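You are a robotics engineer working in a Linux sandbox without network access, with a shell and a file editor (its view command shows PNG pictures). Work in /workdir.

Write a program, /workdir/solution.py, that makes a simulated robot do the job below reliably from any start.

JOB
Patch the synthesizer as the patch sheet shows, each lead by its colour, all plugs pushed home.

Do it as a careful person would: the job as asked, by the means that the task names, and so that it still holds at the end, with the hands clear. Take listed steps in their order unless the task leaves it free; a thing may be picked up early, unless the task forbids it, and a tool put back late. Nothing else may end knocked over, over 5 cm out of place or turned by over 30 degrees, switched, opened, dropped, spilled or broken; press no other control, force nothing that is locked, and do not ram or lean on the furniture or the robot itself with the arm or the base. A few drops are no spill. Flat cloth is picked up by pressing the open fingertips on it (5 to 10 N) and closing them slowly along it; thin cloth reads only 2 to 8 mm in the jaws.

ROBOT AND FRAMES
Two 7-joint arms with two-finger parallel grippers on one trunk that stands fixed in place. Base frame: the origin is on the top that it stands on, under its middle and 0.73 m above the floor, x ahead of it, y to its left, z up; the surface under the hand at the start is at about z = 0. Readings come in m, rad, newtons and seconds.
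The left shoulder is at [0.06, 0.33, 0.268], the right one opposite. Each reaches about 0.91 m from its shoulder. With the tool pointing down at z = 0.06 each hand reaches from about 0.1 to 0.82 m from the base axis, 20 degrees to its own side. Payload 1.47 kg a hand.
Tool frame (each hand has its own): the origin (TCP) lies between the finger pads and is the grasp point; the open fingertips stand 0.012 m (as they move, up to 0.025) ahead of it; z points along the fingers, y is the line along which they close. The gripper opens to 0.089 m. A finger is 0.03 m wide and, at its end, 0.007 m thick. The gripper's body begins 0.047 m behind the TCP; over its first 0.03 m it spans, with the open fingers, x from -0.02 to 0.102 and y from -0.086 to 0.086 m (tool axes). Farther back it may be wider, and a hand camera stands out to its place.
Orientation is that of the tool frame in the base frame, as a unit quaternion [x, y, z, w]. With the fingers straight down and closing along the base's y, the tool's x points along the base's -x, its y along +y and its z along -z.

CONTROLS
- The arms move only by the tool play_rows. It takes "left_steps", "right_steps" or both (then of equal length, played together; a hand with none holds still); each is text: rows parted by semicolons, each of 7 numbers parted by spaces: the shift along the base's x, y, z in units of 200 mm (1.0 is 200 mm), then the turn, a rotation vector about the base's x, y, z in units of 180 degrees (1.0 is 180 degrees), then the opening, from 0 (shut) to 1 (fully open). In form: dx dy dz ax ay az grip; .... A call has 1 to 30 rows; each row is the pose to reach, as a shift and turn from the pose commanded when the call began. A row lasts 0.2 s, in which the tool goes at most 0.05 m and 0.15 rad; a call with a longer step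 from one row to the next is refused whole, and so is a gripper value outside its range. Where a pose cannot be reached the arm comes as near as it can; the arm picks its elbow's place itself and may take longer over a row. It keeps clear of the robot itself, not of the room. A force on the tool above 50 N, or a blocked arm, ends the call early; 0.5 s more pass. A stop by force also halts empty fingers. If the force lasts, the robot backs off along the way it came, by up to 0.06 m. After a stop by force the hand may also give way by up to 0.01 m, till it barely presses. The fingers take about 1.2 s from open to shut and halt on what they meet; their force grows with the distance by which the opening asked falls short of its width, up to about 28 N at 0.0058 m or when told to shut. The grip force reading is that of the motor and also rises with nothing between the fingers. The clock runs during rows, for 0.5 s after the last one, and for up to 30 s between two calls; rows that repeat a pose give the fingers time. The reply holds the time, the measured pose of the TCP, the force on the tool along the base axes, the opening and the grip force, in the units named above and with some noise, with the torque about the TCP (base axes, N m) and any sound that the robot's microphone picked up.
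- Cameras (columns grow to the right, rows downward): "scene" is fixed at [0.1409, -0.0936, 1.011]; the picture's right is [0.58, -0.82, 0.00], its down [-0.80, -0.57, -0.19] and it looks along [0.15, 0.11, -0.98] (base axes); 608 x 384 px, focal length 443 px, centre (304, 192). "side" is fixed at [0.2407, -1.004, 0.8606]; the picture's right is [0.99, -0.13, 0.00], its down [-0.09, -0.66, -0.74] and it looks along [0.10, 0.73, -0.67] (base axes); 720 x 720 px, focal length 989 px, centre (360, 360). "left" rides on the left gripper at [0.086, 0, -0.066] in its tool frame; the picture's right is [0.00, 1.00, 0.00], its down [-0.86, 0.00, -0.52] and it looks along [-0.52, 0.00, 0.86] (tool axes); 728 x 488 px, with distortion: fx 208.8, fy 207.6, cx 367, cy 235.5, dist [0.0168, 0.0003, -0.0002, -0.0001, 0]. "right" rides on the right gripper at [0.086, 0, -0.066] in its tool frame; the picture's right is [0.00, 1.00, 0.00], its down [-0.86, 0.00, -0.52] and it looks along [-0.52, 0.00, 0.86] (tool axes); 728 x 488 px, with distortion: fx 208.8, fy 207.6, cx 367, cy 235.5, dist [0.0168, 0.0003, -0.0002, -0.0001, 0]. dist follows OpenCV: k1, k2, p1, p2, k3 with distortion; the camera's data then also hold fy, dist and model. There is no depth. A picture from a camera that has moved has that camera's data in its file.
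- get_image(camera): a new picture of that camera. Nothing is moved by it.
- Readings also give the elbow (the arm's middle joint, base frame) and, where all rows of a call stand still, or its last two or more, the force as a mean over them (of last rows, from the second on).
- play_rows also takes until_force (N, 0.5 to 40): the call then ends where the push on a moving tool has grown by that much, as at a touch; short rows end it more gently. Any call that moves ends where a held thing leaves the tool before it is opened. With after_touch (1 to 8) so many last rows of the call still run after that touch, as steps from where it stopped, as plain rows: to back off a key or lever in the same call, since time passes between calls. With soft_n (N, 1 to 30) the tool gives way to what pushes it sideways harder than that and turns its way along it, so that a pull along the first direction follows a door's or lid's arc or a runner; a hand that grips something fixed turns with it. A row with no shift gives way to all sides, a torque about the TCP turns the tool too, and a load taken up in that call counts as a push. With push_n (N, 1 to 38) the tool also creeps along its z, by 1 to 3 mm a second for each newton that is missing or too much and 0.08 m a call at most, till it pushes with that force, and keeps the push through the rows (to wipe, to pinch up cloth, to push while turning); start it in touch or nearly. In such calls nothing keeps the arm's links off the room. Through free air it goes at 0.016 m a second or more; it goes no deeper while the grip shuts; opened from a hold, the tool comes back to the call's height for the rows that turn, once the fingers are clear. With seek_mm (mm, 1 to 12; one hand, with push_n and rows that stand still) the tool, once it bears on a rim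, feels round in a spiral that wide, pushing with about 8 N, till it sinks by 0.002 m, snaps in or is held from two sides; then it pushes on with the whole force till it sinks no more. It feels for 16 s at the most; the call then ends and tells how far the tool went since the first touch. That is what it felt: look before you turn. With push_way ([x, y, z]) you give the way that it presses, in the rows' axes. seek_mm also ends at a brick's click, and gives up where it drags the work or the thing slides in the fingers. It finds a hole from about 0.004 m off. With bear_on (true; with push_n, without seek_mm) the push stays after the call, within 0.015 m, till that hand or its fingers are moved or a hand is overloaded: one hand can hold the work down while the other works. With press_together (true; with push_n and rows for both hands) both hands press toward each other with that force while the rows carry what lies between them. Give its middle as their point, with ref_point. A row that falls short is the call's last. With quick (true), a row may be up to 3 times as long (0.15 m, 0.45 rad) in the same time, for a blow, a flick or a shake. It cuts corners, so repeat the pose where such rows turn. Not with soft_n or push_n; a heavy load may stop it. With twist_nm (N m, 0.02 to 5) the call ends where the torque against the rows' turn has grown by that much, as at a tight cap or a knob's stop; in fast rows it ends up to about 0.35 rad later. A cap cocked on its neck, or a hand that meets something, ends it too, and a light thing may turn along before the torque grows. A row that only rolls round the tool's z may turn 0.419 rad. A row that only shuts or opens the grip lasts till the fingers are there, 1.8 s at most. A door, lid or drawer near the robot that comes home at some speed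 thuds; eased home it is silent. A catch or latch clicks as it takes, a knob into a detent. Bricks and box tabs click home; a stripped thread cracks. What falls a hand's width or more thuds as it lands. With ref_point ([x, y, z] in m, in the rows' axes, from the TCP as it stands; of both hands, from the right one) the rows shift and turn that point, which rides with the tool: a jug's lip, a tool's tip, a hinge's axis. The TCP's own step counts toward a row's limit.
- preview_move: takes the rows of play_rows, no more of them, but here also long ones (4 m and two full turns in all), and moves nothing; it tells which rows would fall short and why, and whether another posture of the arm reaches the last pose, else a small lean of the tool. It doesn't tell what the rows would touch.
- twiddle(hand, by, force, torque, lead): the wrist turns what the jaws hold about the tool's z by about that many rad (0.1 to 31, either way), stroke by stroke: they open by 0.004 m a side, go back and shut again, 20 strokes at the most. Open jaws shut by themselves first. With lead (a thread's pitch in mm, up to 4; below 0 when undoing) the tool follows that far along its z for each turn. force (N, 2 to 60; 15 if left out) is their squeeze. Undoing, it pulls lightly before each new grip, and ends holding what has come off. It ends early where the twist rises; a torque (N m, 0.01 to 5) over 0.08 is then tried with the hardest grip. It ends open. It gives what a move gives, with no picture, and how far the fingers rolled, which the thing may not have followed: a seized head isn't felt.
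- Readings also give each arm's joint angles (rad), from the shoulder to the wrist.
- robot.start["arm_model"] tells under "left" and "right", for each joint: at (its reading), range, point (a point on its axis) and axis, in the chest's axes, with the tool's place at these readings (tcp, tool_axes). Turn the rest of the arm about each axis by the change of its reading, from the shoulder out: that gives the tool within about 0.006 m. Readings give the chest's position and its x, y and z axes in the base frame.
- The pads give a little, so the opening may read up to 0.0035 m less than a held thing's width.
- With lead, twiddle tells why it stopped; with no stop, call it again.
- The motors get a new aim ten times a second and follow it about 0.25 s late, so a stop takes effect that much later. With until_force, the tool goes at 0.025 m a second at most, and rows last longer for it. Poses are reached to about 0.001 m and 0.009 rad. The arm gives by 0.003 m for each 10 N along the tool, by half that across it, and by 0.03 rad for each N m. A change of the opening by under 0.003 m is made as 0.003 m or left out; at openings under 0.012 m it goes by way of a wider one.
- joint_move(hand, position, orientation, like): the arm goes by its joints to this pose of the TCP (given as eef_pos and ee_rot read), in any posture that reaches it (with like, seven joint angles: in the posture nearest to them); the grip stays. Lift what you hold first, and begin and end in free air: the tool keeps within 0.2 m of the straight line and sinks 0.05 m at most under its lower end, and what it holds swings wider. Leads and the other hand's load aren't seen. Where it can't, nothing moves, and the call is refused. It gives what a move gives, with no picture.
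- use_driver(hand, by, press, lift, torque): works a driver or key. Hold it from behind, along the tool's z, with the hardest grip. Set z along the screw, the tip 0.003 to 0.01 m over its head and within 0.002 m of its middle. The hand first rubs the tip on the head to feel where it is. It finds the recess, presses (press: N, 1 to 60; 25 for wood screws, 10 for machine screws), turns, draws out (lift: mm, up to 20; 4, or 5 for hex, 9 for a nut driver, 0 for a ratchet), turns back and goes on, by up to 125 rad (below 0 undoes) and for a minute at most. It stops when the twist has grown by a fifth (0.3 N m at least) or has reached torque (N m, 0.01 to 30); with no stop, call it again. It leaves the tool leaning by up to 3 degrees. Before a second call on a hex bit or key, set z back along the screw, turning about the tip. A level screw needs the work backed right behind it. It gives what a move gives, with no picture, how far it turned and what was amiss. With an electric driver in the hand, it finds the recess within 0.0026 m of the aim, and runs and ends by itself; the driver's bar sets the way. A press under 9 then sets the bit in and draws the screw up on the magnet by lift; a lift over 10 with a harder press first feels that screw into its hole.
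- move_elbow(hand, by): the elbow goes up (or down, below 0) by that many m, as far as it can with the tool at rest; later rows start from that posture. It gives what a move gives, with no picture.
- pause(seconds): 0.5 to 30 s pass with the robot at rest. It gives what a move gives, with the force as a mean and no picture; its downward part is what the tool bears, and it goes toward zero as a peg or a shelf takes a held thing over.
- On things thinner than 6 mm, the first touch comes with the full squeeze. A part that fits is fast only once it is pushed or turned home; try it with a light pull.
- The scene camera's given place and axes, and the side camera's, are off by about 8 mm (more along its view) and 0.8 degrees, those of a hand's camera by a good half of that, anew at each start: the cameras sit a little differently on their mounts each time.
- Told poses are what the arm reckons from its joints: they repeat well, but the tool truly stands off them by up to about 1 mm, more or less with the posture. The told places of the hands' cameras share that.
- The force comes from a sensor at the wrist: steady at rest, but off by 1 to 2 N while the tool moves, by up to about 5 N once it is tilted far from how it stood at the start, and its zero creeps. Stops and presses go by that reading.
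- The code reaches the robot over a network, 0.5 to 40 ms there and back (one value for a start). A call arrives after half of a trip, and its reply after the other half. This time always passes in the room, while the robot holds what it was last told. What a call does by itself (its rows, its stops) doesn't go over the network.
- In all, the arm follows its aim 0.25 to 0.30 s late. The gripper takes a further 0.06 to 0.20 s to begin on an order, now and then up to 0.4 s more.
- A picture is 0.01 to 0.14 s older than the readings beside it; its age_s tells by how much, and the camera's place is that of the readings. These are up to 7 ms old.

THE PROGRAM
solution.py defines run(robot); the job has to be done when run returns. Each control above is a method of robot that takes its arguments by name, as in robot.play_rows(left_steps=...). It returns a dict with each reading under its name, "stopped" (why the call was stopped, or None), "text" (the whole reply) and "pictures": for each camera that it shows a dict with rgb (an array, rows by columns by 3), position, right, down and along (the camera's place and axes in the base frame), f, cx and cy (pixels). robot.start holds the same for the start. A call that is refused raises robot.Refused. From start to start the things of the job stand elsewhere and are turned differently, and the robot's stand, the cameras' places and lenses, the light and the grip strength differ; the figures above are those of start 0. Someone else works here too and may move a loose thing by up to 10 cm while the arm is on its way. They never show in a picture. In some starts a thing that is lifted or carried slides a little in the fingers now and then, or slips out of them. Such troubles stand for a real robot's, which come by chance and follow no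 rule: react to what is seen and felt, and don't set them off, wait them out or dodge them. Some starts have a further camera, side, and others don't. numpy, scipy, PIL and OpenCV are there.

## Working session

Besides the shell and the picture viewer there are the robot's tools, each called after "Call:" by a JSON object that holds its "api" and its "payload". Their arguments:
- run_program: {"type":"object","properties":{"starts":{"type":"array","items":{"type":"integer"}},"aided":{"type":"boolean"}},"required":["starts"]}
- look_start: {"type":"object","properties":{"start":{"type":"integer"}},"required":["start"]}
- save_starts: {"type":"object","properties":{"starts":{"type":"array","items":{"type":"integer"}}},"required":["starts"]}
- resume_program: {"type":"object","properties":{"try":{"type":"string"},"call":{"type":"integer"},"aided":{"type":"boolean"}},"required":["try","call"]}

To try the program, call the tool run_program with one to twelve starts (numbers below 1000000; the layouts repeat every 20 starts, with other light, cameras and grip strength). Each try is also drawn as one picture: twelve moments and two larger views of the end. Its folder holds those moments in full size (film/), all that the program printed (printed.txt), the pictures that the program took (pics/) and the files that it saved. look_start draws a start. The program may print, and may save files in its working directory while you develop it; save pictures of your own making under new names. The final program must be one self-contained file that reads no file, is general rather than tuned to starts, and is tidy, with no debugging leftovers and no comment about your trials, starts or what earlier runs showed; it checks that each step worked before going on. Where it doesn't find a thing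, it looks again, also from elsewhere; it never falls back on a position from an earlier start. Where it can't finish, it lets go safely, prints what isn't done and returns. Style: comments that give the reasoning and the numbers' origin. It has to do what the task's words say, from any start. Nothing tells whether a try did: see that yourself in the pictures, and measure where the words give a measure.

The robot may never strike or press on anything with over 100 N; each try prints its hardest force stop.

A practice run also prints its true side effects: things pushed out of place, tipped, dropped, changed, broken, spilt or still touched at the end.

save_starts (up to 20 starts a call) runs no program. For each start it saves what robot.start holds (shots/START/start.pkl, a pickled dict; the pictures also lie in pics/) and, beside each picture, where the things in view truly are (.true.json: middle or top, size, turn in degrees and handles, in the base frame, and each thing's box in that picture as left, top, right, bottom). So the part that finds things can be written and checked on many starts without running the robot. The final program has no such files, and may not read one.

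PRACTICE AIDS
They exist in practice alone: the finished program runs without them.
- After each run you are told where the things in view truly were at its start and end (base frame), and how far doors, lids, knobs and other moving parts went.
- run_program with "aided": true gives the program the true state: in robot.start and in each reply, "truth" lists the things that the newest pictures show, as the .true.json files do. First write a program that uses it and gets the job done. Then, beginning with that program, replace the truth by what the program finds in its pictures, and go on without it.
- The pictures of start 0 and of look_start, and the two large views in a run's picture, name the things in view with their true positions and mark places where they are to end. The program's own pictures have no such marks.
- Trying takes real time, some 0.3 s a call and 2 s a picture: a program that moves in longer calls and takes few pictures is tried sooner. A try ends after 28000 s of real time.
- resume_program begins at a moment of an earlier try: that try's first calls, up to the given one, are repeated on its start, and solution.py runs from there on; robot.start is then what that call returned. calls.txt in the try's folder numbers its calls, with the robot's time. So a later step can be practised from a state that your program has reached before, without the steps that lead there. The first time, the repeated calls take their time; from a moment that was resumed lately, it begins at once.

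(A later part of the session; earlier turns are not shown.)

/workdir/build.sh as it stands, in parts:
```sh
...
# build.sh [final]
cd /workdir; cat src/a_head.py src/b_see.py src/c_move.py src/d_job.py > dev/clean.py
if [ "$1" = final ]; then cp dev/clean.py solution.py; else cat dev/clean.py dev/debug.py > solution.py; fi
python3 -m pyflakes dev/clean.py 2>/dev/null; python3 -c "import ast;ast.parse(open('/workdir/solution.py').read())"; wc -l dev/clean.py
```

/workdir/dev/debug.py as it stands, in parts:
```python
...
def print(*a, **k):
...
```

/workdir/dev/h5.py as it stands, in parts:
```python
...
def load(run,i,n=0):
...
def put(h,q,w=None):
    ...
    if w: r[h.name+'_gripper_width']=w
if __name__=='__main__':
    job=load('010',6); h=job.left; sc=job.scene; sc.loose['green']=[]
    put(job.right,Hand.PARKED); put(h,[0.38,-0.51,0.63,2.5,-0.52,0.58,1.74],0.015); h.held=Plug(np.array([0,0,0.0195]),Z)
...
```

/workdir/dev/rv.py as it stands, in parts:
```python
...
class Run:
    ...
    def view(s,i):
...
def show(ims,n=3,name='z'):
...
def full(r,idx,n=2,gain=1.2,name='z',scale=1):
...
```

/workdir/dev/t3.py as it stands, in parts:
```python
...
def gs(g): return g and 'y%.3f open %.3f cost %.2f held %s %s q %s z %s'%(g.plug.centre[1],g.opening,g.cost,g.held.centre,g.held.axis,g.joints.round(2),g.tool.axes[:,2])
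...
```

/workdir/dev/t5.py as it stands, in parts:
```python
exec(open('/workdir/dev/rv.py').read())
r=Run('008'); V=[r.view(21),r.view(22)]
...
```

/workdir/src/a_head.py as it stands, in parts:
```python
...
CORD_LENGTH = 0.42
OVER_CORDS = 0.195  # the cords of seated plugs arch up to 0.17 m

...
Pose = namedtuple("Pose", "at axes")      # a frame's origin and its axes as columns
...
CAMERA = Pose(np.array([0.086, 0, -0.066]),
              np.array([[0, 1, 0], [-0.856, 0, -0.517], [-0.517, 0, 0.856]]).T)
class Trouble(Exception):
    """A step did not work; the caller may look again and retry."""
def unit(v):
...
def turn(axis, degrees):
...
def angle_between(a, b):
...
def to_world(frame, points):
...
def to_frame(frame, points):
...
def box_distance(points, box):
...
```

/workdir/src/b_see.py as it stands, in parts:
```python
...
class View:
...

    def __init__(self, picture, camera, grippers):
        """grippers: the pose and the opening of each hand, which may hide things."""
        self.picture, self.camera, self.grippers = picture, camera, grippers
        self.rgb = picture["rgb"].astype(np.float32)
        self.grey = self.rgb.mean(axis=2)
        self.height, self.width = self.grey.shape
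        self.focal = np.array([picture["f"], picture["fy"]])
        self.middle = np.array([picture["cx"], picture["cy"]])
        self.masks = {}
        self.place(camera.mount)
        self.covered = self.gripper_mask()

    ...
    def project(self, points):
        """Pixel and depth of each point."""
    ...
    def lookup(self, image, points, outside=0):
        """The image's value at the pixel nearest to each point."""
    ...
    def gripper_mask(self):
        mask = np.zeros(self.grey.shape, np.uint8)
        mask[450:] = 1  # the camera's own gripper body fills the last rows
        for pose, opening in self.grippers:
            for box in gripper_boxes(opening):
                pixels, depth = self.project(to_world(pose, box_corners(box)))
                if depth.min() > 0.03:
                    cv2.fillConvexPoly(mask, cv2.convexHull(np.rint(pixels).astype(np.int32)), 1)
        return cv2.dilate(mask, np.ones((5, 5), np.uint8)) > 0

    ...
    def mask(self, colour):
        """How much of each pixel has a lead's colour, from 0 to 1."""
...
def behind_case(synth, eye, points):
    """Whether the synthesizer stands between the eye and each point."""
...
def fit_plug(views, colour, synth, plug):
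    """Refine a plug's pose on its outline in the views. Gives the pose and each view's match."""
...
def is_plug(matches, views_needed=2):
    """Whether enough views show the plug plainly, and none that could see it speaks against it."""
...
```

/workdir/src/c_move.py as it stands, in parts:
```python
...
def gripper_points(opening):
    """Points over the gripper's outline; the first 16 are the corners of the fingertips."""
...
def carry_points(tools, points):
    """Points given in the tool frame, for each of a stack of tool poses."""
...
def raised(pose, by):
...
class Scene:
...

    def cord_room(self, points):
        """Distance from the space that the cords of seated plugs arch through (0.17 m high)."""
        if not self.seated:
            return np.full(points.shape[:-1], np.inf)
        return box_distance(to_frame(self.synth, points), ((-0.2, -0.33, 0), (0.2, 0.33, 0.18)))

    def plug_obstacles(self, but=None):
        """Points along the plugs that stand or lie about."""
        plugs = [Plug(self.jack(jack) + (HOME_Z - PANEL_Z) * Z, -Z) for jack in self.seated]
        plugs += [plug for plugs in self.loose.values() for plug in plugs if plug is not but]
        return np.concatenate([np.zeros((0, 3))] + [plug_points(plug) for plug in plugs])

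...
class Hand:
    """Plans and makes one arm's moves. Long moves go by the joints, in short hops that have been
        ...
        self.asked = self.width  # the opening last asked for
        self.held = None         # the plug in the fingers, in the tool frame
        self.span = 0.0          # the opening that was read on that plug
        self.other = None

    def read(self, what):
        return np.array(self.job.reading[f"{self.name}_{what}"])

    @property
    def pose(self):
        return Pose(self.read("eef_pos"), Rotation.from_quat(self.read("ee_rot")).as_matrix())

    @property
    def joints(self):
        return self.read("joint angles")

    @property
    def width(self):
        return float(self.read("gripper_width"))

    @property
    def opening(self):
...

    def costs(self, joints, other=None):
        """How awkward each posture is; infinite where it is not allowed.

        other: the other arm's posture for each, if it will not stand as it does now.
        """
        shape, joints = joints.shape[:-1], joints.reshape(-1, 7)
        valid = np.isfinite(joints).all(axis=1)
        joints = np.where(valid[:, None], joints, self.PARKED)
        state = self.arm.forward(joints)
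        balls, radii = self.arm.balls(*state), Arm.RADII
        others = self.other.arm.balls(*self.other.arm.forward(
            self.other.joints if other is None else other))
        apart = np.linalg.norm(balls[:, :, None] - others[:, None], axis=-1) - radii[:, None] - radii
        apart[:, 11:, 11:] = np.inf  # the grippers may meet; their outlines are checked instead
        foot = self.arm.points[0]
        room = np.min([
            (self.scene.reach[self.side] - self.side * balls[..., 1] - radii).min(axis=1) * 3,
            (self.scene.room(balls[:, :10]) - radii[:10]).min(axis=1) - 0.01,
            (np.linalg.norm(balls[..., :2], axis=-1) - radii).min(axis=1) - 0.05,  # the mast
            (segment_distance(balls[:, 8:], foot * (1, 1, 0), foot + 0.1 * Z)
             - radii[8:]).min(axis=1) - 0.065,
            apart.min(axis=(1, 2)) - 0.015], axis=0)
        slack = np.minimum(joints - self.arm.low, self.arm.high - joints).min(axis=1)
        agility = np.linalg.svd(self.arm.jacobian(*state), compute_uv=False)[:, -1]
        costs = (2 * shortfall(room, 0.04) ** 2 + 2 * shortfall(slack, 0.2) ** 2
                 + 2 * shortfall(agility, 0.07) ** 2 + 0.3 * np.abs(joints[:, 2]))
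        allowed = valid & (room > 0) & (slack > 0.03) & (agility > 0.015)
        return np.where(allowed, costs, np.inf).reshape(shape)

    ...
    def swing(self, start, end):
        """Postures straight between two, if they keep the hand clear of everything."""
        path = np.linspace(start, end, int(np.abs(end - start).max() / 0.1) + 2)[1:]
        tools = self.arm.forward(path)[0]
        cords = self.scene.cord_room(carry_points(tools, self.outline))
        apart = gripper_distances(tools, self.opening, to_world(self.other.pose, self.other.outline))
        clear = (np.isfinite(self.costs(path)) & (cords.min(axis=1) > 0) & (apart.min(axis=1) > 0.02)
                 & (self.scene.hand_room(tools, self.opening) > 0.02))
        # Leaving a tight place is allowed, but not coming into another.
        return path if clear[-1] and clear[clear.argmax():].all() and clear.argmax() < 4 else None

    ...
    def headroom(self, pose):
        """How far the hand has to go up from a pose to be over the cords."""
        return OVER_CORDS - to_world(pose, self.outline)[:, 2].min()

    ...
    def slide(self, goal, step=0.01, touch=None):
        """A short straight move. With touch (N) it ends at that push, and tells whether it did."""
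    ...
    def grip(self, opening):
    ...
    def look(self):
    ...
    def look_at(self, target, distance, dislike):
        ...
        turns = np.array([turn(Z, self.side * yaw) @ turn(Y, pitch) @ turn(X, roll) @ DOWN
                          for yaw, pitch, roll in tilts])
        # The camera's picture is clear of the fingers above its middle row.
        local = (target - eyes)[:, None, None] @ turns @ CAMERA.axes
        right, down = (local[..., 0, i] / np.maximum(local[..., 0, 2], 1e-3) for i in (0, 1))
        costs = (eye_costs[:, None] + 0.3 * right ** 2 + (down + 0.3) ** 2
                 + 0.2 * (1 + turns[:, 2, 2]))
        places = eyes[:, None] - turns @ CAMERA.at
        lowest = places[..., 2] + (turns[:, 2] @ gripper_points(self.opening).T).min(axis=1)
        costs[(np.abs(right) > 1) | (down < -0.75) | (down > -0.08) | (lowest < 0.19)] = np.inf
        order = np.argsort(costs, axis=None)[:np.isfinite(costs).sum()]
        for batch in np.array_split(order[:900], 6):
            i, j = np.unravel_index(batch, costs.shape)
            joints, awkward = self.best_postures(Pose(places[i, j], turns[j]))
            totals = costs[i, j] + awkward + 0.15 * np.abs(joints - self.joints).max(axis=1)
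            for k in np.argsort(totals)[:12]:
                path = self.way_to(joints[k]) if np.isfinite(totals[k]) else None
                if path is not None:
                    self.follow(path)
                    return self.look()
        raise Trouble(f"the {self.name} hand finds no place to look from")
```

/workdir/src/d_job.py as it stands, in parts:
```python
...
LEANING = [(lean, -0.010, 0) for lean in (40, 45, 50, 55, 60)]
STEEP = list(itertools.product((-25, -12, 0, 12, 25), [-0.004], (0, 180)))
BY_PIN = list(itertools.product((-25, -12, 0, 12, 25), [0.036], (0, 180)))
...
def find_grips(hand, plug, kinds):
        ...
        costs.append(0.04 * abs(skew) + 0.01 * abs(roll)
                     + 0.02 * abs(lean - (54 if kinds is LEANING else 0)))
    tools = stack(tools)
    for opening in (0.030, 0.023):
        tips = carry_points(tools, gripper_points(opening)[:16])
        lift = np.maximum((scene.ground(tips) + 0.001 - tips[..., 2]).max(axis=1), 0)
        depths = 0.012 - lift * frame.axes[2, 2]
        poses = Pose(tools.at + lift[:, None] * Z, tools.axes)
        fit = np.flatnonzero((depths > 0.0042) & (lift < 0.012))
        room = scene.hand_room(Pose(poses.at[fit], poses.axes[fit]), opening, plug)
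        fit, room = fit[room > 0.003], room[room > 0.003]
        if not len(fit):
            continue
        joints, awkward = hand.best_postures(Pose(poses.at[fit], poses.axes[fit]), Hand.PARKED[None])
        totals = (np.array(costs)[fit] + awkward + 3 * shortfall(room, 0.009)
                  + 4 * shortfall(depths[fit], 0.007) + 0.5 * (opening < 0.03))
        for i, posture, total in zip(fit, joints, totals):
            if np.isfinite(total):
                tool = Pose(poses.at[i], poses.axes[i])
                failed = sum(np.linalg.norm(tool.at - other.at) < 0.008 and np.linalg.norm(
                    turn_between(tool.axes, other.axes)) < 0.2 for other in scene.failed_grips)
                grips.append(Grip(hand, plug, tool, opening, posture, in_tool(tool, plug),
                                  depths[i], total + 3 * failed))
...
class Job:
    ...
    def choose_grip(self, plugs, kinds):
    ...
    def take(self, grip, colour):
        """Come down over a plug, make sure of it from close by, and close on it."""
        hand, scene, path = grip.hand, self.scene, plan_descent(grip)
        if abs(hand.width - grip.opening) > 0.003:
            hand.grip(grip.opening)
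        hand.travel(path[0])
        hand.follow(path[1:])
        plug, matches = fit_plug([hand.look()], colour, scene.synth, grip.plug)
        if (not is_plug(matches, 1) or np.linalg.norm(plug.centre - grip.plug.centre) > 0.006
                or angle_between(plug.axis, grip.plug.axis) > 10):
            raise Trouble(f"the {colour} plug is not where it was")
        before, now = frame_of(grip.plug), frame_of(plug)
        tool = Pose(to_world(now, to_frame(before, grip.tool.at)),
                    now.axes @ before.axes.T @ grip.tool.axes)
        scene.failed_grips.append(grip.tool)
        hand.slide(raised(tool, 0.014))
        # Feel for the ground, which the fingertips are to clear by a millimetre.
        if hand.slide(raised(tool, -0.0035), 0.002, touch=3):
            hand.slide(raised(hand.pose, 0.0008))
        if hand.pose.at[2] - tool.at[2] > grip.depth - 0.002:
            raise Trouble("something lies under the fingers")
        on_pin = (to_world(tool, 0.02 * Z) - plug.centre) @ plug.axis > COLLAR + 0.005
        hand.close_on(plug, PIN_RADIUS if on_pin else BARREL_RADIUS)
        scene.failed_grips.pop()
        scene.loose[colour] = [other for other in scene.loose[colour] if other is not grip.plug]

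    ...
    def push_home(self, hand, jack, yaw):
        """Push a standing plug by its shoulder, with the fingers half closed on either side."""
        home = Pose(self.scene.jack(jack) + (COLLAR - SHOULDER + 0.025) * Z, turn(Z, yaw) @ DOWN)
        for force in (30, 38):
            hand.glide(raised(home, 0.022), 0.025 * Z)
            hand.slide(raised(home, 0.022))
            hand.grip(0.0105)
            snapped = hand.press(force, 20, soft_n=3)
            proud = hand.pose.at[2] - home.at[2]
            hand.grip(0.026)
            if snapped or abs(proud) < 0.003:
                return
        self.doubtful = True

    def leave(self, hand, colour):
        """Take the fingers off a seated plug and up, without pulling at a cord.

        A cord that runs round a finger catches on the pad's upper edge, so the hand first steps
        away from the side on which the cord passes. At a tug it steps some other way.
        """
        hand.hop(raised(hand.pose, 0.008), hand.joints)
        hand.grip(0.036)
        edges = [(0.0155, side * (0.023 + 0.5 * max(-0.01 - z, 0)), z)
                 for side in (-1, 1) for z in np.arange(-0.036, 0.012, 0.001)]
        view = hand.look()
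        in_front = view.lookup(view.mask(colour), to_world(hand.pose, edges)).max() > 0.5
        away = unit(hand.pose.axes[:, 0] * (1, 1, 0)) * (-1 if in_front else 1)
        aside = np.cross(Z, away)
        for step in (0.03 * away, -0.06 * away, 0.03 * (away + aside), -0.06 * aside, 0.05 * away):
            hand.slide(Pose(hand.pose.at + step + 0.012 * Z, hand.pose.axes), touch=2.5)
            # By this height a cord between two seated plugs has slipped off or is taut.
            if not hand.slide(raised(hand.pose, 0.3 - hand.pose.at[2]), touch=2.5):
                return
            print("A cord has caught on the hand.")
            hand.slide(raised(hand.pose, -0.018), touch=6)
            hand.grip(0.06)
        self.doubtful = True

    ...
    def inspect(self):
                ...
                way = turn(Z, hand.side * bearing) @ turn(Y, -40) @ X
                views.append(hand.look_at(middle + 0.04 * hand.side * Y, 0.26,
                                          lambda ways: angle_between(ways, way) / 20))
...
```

View /workdir/mine/z.png

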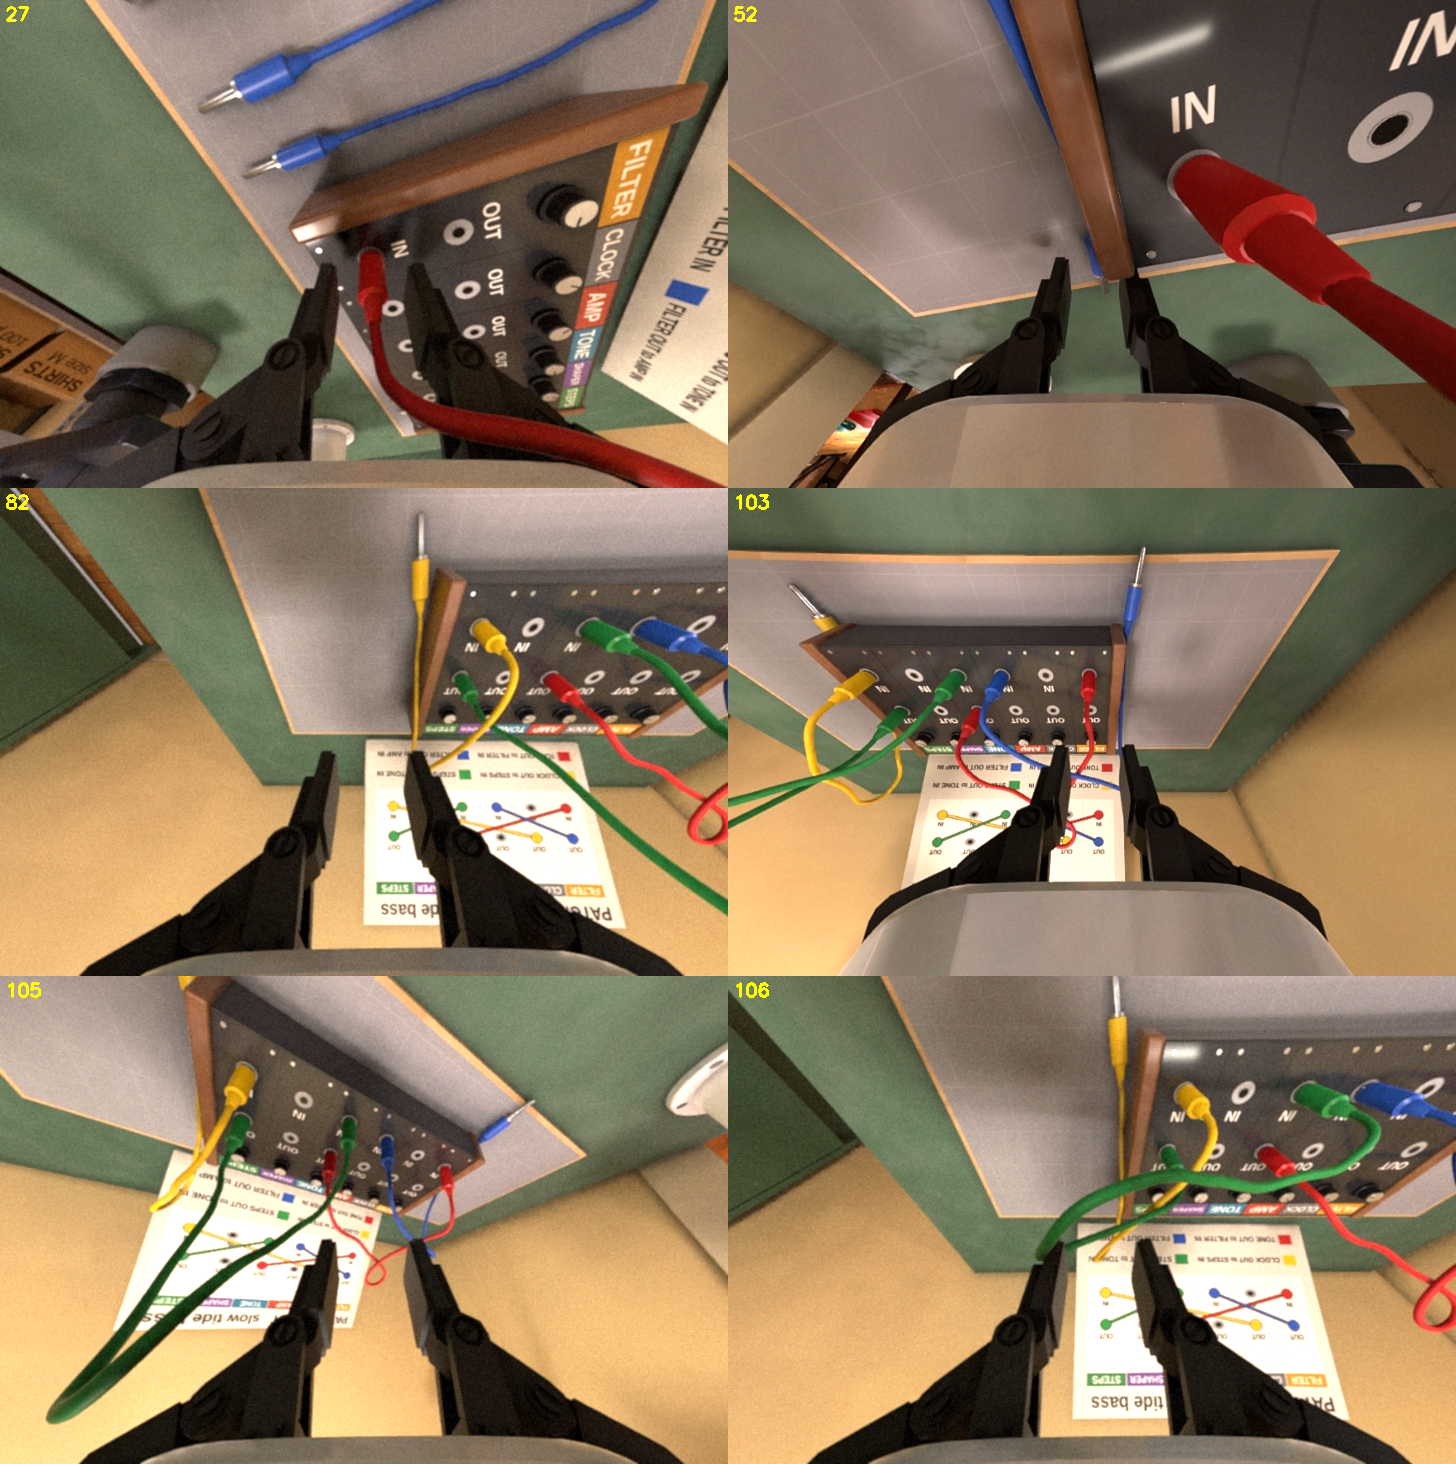

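```bash
cd /workdir && cat > dev/ed.py <<'E'
A,B,C,D,G='src/a_head.py','src/b_see.py','src/c_move.py','src/d_job.py','dev/debug.py'
def sub(path, a, b, n=1):
    s=open(path).read(); assert s.count(a)>=1, (path,a[:60]); open(path,'w').write(s.replace(a,b,n))
def cut(path, start, end, new=''):
    s=open(path).read(); i=s.index(start); j=s.index(end,i) if end else len(s); open(path,'w').write(s[:i]+new+s[j:])
E
python3 - <<'E'
exec(open('/workdir/dev/ed.py').read())
sub(A,"OVER_CORDS = 0.195  # the cords of seated plugs arch up to 0.17 m",
"""# Most cords of seated plugs arch up to 0.17 m, but a narrow loop can stand 0.27 m high. A hand
# that holds a plug cannot pass over such a loop, as the plug's own cord is too short for that.
OVER_CORDS, OVER_LOOPS = 0.195, 0.285""")
cut(C,'    def cord_room(','    def plug_obstacles','''    def cord_room(self, points, height):
        """Distance from the space that the cords of seated plugs arch through."""
        if not self.seated:
            return np.full(points.shape[:-1], np.inf)
        local = to_frame(self.synth, points)
        return np.minimum(box_distance(local, ((-0.2, -0.33, 0), (0.2, 0.33, OVER_CORDS - 0.015))),
                          box_distance(local, ((-0.13, -0.2, 0), (0.13, 0.2, height - 0.015))))

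''')
sub(C,"self.scene.cord_room(carry_points(tools, self.outline))","self.scene.cord_room(carry_points(tools, self.outline), self.travel_height)")
sub(C,"        return OVER_CORDS - to_world(pose","        return self.travel_height - to_world(pose")
sub(C,"    def costs(self, joints",'''    @property
    def travel_height(self):
        empty = self.held is None and self.other.held is None
        return OVER_LOOPS if empty and self.scene.seated else OVER_CORDS

    def costs(self, joints''')
sub(C,'''        lowest = places[..., 2] + (turns[:, 2] @ gripper_points(self.opening).T).min(axis=1)
        costs[(np.abs(right) > 1) | (down < -0.75) | (down > -0.08) | (lowest < 0.19)] = np.inf
''','''        lowest = places[..., 2] + (turns[:, 2] @ gripper_points(self.opening).T).min(axis=1)
        cords = self.scene.cord_room(places + 0.025 * turns[..., 2], self.travel_height)
        costs[(np.abs(right) > 1) | (down < -0.75) | (down > -0.08) | (lowest < 0.19)
              | (cords < 0.015)] = np.inf
''')
cut(D,"        plug, matches = fit_plug([hand.look()], colour, scene.synth, grip.plug)","        scene.failed_grips.append",'''        plug, tool = grip.plug, grip.tool
        seen, matches = fit_plug([hand.look()], colour, scene.synth, plug)
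        if matches[0, 0] > 0.35 and (not is_plug(matches, 1) or angle_between(seen.axis, plug.axis) > 15
                                     or np.linalg.norm(seen.centre - plug.centre) > 0.007):
            raise Trouble(f"the {colour} plug is not where it was")
''')
sub(D,"        fit = np.flatnonzero((depths > 0.0042) & (lift < 0.012))","        fit = np.flatnonzero((depths > (0.0015 if kinds is BY_PIN else 0.0042)) & (lift < 0.012))")
sub(D,"        totals = (np.array(costs)[fit] + awkward","        blind = behind_case(scene.synth, plug.centre + 0.008 * Z,\n                            poses.at[fit] + poses.axes[fit] @ CAMERA.at)\n        totals = (np.array(costs)[fit] + awkward + blind")
sub(D,"> grip.depth - 0.002:","> max(grip.depth - 0.002, 0.0015):")
cut(D,"        edges = [(0.0155","        self.doubtful = True\n\n    def lay_down",'''        view, start = hand.look(), hand.pose
        fingers = [(0.0155, side * (0.023 + 0.2 * max(-0.01 - z, 0)), z)
                   for side in (-1, 1) for z in np.arange(-0.06, 0.012, 0.001)]
        in_front = view.lookup(view.mask(colour), to_world(start, fingers)).max() > 0.5
        away = unit(start.axes[:, 0] * (1, 1, 0)) * (-1 if in_front else 1)
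        for bearing in (0, 180, 60, -60, 120, -120, 0):
            step = 0.035 * turn(Z, bearing) @ away + 0.012 * Z
            if not hand.slide(Pose(start.at + step, start.axes), touch=3):
                # By this height a cord between two seated plugs has slipped off or is taut.
                if not hand.slide(raised(hand.pose, hand.headroom(hand.pose)), touch=3):
                    return
                hand.slide(Pose(start.at + step, start.axes), touch=6)
            print("A cord has caught on the hand.")
            hand.grip(0.06)
''')
sub(D,"hand.side * Y, 0.26,","hand.side * Y, 0.3,")
E
./build.sh; cat > /tmp/a.py <<'E'
exec(open('dev/h5.py').read().split("if __name__=='__main__':\n    job=load")[0])
for i,c in((6,'blue'),(14,'yellow')):
    job=load('013',i); sc=job.scene
    for h in job.hands: put(h,Hand.PARKED,0.03)
    for k in (LEANING+STEEP,BY_PIN):
        g=job.choose_grip(sc.loose[c],k); print(c,gs(g),g and g.depth)
exec(open('/workdir/dev/rv.py').read())
v=Run('013').view(27); P=Pose(*v.grippers[0][0])
fingers = [(0.0155, side * (0.023 + 0.2 * max(-0.01 - z, 0)), z) for side in (-1, 1) for z in np.arange(-0.06, 0.012, 0.001)]
print(v.lookup(v.mask('red'), to_world(P, fingers)).round(1))
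ims=[]
R=Run('013')
for i in range(len(R.V)):
    if abs(R.V[i]['grippers'][0][1]-0.036)<0.001 and R.V[i]['grippers'][0][0][0][2]<0.15:
        v=R.view(i); P=Pose(*v.grippers[0][0]); im=(255*(v.rgb/255)**0.6).astype(np.uint8)
        for p in v.project(to_world(P,fingers))[0]: cv2.circle(im,tuple(int(a) for a in p),1,(255,0,255),-1)
        ims.append(im[150:,120:620].copy())
show(ims,3)
E
python3 /tmp/a.py
```

```text
1674 dev/clean.py
blue y0.150 open 0.030 cost 1.98 held [-0.     0.     0.016] [-0.978 -0.     0.208] q [ 0.75 -0.24 -0.    2.96  0.04  0.44  0.59] z [-0.028  0.003 -1.   ] 0.012
blue y0.150 open 0.030 cost 2.88 held [0.042 0.    0.008] [-0.906 -0.     0.423] q [ 0.75 -0.23 -0.    2.9   0.24  0.69  0.43] z [-0.25   0.03  -0.968] 0.004522371192403877
yellow None None
yellow y-0.201 open 0.030 cost 3.59 held [-0.042 -0.     0.01 ] [0.906 0.    0.423] q [ 0.56 -0.24 -0.    2.91  0.06  0.71 -2.91] z [-0.22  -0.092 -0.971] 0.0025538717165372853
[0.  0.  0.  0.  0.  0.  0.  0.  0.  0.  0.  0.  0.  0.  0.  0.  0.  0.  0.  0.  0.  0.  0.  0.  0.  0.  0.  0.  0.  0.  0.  0.  0.  0.  0.  0.  0.  0.  0.  0.  0.  0.  0.  0.  0.  0.  0.  0.  0.
 0.  0.  0.  0.  0.  0.  0.  0.  0.  0.  0.  0.  0.  0.  0.  0.  0.  0.  0.  0.  0.  0.  0.  0.  0.  0.  0.  0.  0.  0.  0.  0.  0.  0.  0.  0.  0.  0.  0.  0.  0.  0.  1.  1.  1.  1.  1.  0.2 0.
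 0.  0.  0.  0.  0.  0.  0.  0.  0.  0.  0.  0.  0.  0.  0.  0.  0.  0.  0.  0.  0.  0.  0.  0.  0.  0.  0.  0.  0.  0.  0.  0.  0.  0.  0.  0.  0.  0.  0.  0.  0.  0.  0.  0.  0.  0. ]
```

View /workdir/mine/z.png

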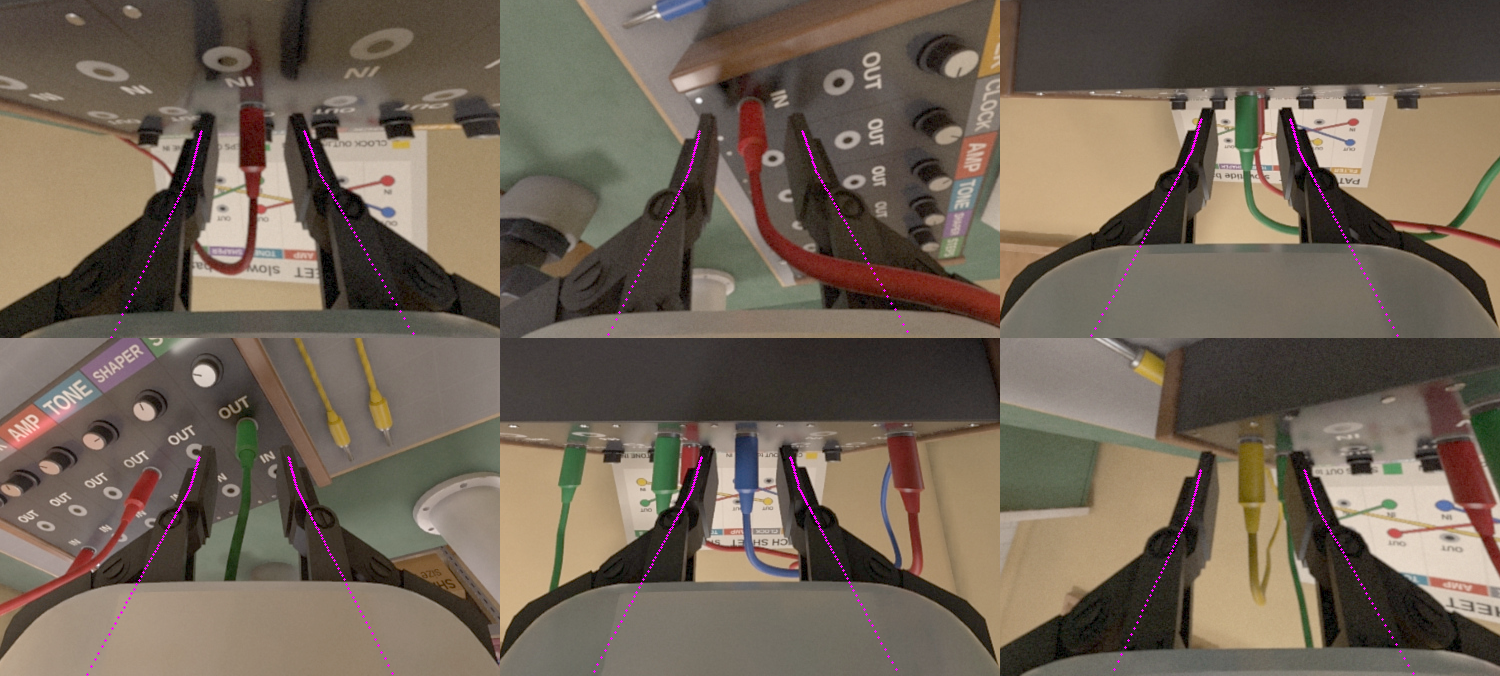

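```bash
cd /workdir && sed -i 's/mask\[450:\] = 1 /mask[390:] = 1 /' src/b_see.py && ./rs 013 5
```

```text
013_start0 clock 434.9 [('330', 'play_rows'), ('331', 'preview_move'), ('332', 'preview_move')]
```

Call:
{"api": "resume_program", "payload": {"try": "013_start0", "call": 330, "aided": true}}

```text
start 0: the program ran to its end; ended at 656 s after 32 calls; force stops 0; side effects: none; picture: runs/014_start0/film.png
truly, at the start (base frame, m): yellow synthesizer lead middle [0.414, -0.238, 0.013]; yellow synthesizer plug middle [0.274, -0.216, 0.017], turned -90.0 degrees; yellow synthesizer plug middle [0.274, -0.26, 0.017], turned -90.0 degrees; green synthesizer lead middle [0.414, 0.287, 0.013]; green synthesizer plug middle [0.273, 0.309, 0.017], turned -90.0 degrees; green synthesizer plug middle [0.273, 0.265, 0.017], turned -90.0 degrees; red synthesizer lead middle [0.414, -0.333, 0.013]; red synthesizer plug middle [0.274, -0.311, 0.017], turned -90.0 degrees; red synthesizer plug middle [0.274, -0.355, 0.017], turned -90.0 degrees; blue synthesizer lead middle [0.414, 0.192, 0.013]; blue synthesizer plug middle [0.273, 0.214, 0.017], turned -90.0 degrees; blue synthesizer plug middle [0.273, 0.17, 0.017], turned -90.0 degrees; desktop synthesizer middle [0.37, -0.023, 0.045], turned -90.0 degrees; synthesizer kit board middle [0.37, -0.023, 0.005], turned -90.0 degrees; patch sheet middle [0.65, -0.045, 0.133], turned -91.0 degrees
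truly, at the end (base frame, m): yellow synthesizer lead middle [0.414, -0.238, 0.013]; yellow synthesizer plug middle [0.274, -0.216, 0.017], turned -90.0 degrees; yellow synthesizer plug middle [0.274, -0.26, 0.017], turned -90.0 degrees; green synthesizer lead middle [0.324, -0.103, 0.211]; green synthesizer plug middle [0.365, -0.148, 0.076], turned 75.0 degrees; green synthesizer plug middle [0.309, -0.048, 0.076], turned -106.0 degrees; red synthesizer lead middle [0.39, 0.049, 0.167]; red synthesizer plug middle [0.365, -0.048, 0.076], turned -98.0 degrees; red synthesizer plug middle [0.31, 0.102, 0.076], turned 9.0 degrees; blue synthesizer lead middle [0.355, 0.106, 0.118]; blue synthesizer plug middle [0.309, 0.002, 0.076], turned -90.0 degrees; blue synthesizer plug middle [0.24, 0.151, 0.017], turned 69.0 degrees
 left arm has no clear way back.
Looking for the yellow lead: the left arm has no clear way back.
Looking for the yellow lead: the left arm has no clear way back.
Looking for the yellow lead: the left arm has no clear way back.
Looking for the yellow lead: the left hand finds no place to look from.
Looking for the yellow lead: the left hand finds no place to look from.
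The yellow lead: no loose yellow plug is to be seen.
Looking for the yellow lead: the left arm has no clear way back.
Looking for the yellow lead: the left arm has no clear way back.
Looking for the yellow lead: the left arm has no clear way back.
Looking for the yellow lead: the left arm has no clear way back.
Looking for the yellow lead: the left arm has no clear way back.
Looking for the yellow lead: the left hand finds no place to look from.
Looking for the yellow lead: the left hand finds no place to look from.
The yellow lead: no loose yellow plug is to be seen.
Looking for the yellow lead: the left arm has no clear way back.
Looking for the yellow lead: the left arm has no clear way back.
Looking for the yellow lead: the left arm has no clear way back.
Looking for the yellow lead: the left arm has no clear way back.
Looking for the yellow lead: the left arm has no clear way back.
Looking for the yellow lead: the left hand finds no place to look from.
Looking for the yellow lead: the left hand finds no place to look from.
The yellow lead: no loose yellow plug is to be seen.
Looking for the yellow lead: the left arm has no clear way back.
Looking for the yellow lead: the left arm has no clear way back.
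Looking for the yellow lead: the left arm has no clear way back.
Looking for the yellow lead: the left arm has no clear way back.
Looking for the yellow lead: the left arm has no clear way back.
Looking for the yellow lead: the left hand finds no place to look from.
Looking for the yellow lead: the left hand finds no place to look from.
The yellow lead: no loose yellow plug is to be seen.
INSPECT ('OUT', 3) red [-0.0005  0.0005  0.0028] [[1.0, 1.0], [1.0, 0.99], [1.0, 0.94], [1.0, 0.99]]
INSPECT ('IN', 0) red [ 0.0006 -0.0003  0.0026] [[1.0, 0.99], [1.0, 0.98], [1.0, 0.94], [1.0, 0.91]]
INSPECT ('IN', 3) green [-0.0005  0.0001  0.0021] [[1.0, 0.99], [1.0, 0.99], [1.0, 0.81], [1.0, 0.92]]
INSPECT ('OUT', 5) green [-0.0003  0.0007  0.0023] [[0.0, 0.0], [1.0, 0.98], [1.0, 0.91], [1.0, 0.88]]
INSPECT ('IN', 2) blue [-0.0008 -0.      0.0023] [[1.0, 1.0], [1.0, 0.98], [1.0, 0.94], [0.8, 0.79]]
```

```bash
cd /workdir && wc -l src/*.py && cat build.sh rs lg && cat dev/ed.py dev/h5.py && tail -n 40 runs/014_start0/log.txt | cut -c1-220
```

```text
  128 src/a_head.py
  396 src/b_see.py
  465 src/c_move.py
  685 src/d_job.py
 1674 total
#!/bin/bash
# build.sh [final]
cd /workdir; cat src/a_head.py src/b_see.py src/c_move.py src/d_job.py > dev/clean.py
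if [ "$1" = final ]; then cp dev/clean.py solution.py; else cat dev/clean.py dev/debug.py > solution.py; fi
python3 -m pyflakes dev/clean.py 2>/dev/null; python3 -c "import ast;ast.parse(open('/workdir/solution.py').read())"; wc -l dev/clean.py
#!/bin/bash
# rs RUN SNAP [extra.py]: build a debug solution that resumes from a snapshot; prints the call number
cd /workdir; ./build.sh >/dev/null
python3 - "$@" <<'P'
import sys,glob,pickle
d=glob.glob('/workdir/runs/%s*'%sys.argv[1])[0]; s=pickle.load(open(d+'/snaps.pkl','rb'))[int(sys.argv[2])]
t=open('solution.py').read().replace('_RESUME = None','_RESUME = %r'%pickle.dumps(s))
if len(sys.argv)>3: t+=open(sys.argv[3]).read()
open('solution.py','w').write(t)
n=[l.split() for l in open(d+'/calls.txt')]
print(d.split('/')[-1],'clock',s['clock'],[(a[0],a[3]) for a in n if abs(float(a[1])-s['clock'])<0.06])
P
#!/bin/bash
# lg RUN : condensed log
grep -v -E "^\[ *[0-9]+\]     (joint|play_|view)" /workdir/runs/$1*/log.txt | grep -v -E "fit_plug" | cut -c1-${2:-230}
A,B,C,D,G='src/a_head.py','src/b_see.py','src/c_move.py','src/d_job.py','dev/debug.py'
def sub(path, a, b, n=1):
    s=open(path).read(); assert s.count(a)>=1, (path,a[:60]); open(path,'w').write(s.replace(a,b,n))
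def cut(path, start, end, new=''):
    s=open(path).read(); i=s.index(start); j=s.index(end,i) if end else len(s); open(path,'w').write(s[:i]+new+s[j:])
exec(open('dev/t3.py').read().split("if __name__")[0])
import glob
def load(run,i,n=0):
    job=setup(n); sc=job.scene; d=pickle.load(open(glob.glob(f'runs/{run}*')[0]+'/snaps.pkl','rb'))[i]
    sc.synth, sc.sheet, sc.seated, sc.reach, job.patch, job.last_seen = Pose(*d['synth']), Pose(*d['sheet']), d['seated'], d['reach'], d['patch'], d['last']
    sc.loose = {c: [Plug(*p) for p in v] for c, v in d['loose'].items()}
    return job
def put(h,q,w=None):
    T=h.arm.forward(np.array(q,float))[0]; r=h.job.reading; r[h.name+'_joint angles']=np.array(q,float); r[h.name+'_eef_pos']=T.at[0]; r[h.name+'_ee_rot']=Rotation.from_matrix(T.axes[0]).as_quat()
    if w: r[h.name+'_gripper_width']=w
if __name__=='__main__':
    job=load('010',6); h=job.left; sc=job.scene; sc.loose['green']=[]
    put(job.right,Hand.PARKED); put(h,[0.38,-0.51,0.63,2.5,-0.52,0.58,1.74],0.015); h.held=Plug(np.array([0,0,0.0195]),Z)
    place=sc.jack(('OUT',5)); yaws=np.arange(-180,180,10)
    tools = stack([upright(h.held, place + (COLLAR - TIP) * Z, yaw) for yaw in yaws])
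    q,c=h.best_postures(tools,Hand.PARKED[None]); room=sc.hand_room(tools,0.027)
    for y,a,b,r in zip(yaws,q,c,room):
        p,k=carry_route(h,h.pose,h.joints,upright(h.held,place+HOVER*Z,y),h.held,OVER_CORDS); print(y,a.round(2),b.round(2),r.round(3),k)
[ 494] find_loose yellow
[ 494] PRINT Looking for the yellow lead: the left arm has no clear way back.
[ 494] PRINT Looking for the yellow lead: the left arm has no clear way back.
[ 494] PRINT Looking for the yellow lead: the left arm has no clear way back.
[ 494] PRINT Looking for the yellow lead: the left arm has no clear way back.
[ 494] PRINT Looking for the yellow lead: the left arm has no clear way back.
[ 499] PRINT Looking for the yellow lead: the left hand finds no place to look from.
[ 504] PRINT Looking for the yellow lead: the left hand finds no place to look from.
[ 506]   <- find_loose TROUBLE no loose yellow plug is to be seen [('y', [0.274, -0.216, 0.017], -90.0, 90), ('y', [0.274, -0.26, 0.017], -90.0, 90), ('g', [0.365, -0.148, 0.076], 75.0, 0), ('g', [0.309, -0.048, 0.076], 
[ 506]   <- plug_in TROUBLE no loose yellow plug is to be seen 
[ 506] PRINT The yellow lead: no loose yellow plug is to be seen.
[ 506] let_go yellow
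[ 506] let_go yellow
[ 506] inspect
[ 507]     joint l #2 t639 [0.2727, 0.0948, 0.324] q [ 1.26 -0.33  0.03  2.19 -0.58  1.7  -1.66] dq0.04 F [1.4, 0.4, -1.3] w 0.0359  
[ 507]     view 0 left [0.166 0.06  0.336]
[ 510]     joint l #3 t642 [0.3628, 0.103, 0.3229] q [ 0.65 -0.4   0.27  2.24 -0.49  1.31 -2.5 ] dq0.01 F [1.2, 0.2, -1.0] w 0.0359  
[ 510]     joint l #4 t643 [0.3737, 0.1066, 0.3242] q [ 0.6  -0.4   0.29  2.25 -0.49  1.27 -2.58] dq0.01 F [1.2, 0.8, -1.2] w 0.0359  
[ 510]     view 1 left [0.27  0.125 0.363]
[ 511]     joint l #5 t644 [0.56, 0.3302, 0.5724] q [-0.01 -0.45  0.01  1.94  0.01  0.71 -2.31] dq0.01 F [1.9, -1.2, -1.0] w 0.0359  
[ 512]     joint r #6 t646 [0.2881, -0.0692, 0.4045] q [ 0.67 -0.91  0.21  2.47 -0.03  0.98 -2.44] dq0.01 F [0.0, 0.8, 0.2] w 0.03  
[ 512]     joint r #7 t647 [0.1825, -0.075, 0.3248] q [ 0.92 -1.12  0.32  2.7  -0.01  1.1  -2.52] dq0.03 F [0.1, 0.7, 0.1] w 0.03  
[ 513]     view 2 right [ 0.098 -0.128  0.334]
[ 514]     joint r #8 t649 [0.5014, -0.2144, 0.531] q [ 0.22 -0.58  0.04  2.1  -0.03  0.78 -2.33] dq0.03 F [-0.2, 1.5, 0.5] w 0.03  
[ 514]     joint r #9 t651 [0.5605, -0.3291, 0.5721] q [-0.01 -0.45  0.01  1.95  0.01  0.7  -2.31] dq0.01 F [-0.2, 1.5, 0.3] w 0.03  
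[ 515]     joint r #10 t653 [0.3484, -0.2622, 0.2448] q [ 0.14 -0.43 -0.03  2.39  0.15  1.4  -2.54] dq0.03 F [0.4, -0.5, -0.6] w 0.03  
[ 515]     view 3 right [ 0.291 -0.234  0.322]
[ 516]   <- fit_plug 0.2s ([0, 1, 2, 3], 'red', 'c[ 0.3643 -0.0475  0.0793] ax[ 0.017 -0.011 -1.   ]', [[1.0, 1.0], [1.0, 0.99], [1.0, 0.94], [1.0, 0.99]])
[ 516] PRINT INSPECT ('OUT', 3) red [-0.0005  0.0005  0.0028] [[1.0, 1.0], [1.0, 0.99], [1.0, 0.94], [1.0, 0.99]]
[ 516]   <- fit_plug 0.1s ([0, 1, 2, 3], 'red', 'c[0.3098 0.1015 0.0791] ax[-0.005  0.002 -1.   ]', [[1.0, 0.99], [1.0, 0.98], [1.0, 0.94], [1.0, 0.91]])
[ 516] PRINT INSPECT ('IN', 0) red [ 0.0006 -0.0003  0.0026] [[1.0, 0.99], [1.0, 0.98], [1.0, 0.94], [1.0, 0.91]]
[ 516]   <- fit_plug 0.1s ([0, 1, 2, 3], 'green', 'c[ 0.3093 -0.0482  0.0786] ax[ 0.021 -0.016 -1.   ]', [[1.0, 0.99], [1.0, 0.99], [1.0, 0.81], [1.0, 0.92]])
[ 516] PRINT INSPECT ('IN', 3) green [-0.0005  0.0001  0.0021] [[1.0, 0.99], [1.0, 0.99], [1.0, 0.81], [1.0, 0.92]]
[ 516]   <- fit_plug 0.1s ([0, 1, 2, 3], 'green', 'c[ 0.3646 -0.1473  0.0788] ax[-0.001 -0.005 -1.   ]', [[0.0, 0.0], [1.0, 0.98], [1.0, 0.91], [1.0, 0.88]])
[ 516] PRINT INSPECT ('OUT', 5) green [-0.0003  0.0007  0.0023] [[0.0, 0.0], [1.0, 0.98], [1.0, 0.91], [1.0, 0.88]]
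[ 516]   <- fit_plug 0.1s ([0, 1, 2, 3], 'blue', 'c[0.3089 0.0019 0.0788] ax[ 0.016  0.005 -1.   ]', [[1.0, 1.0], [1.0, 0.98], [1.0, 0.94], [0.8, 0.79]])
[ 516] PRINT INSPECT ('IN', 2) blue [-0.0008 -0.      0.0023] [[1.0, 1.0], [1.0, 0.98], [1.0, 0.94], [0.8, 0.79]]
[ 516]     joint r #11 t655 [0.3494, -0.2626, 0.3138] q [ 0.15 -0.44 -0.04  2.2   0.14  1.6  -2.51] dq0.05 F [0.5, -0.4, -0.7] w 0.03  
[ 517]     joint r #12 t656 [0.5613, -0.33, 0.5738] q [ 0.01 -0.44 -0.01  1.93 -0.01  0.72 -2.29] dq0.02 F [-0.3, 1.6, 0.5] w 0.03  
[ 517] END
```

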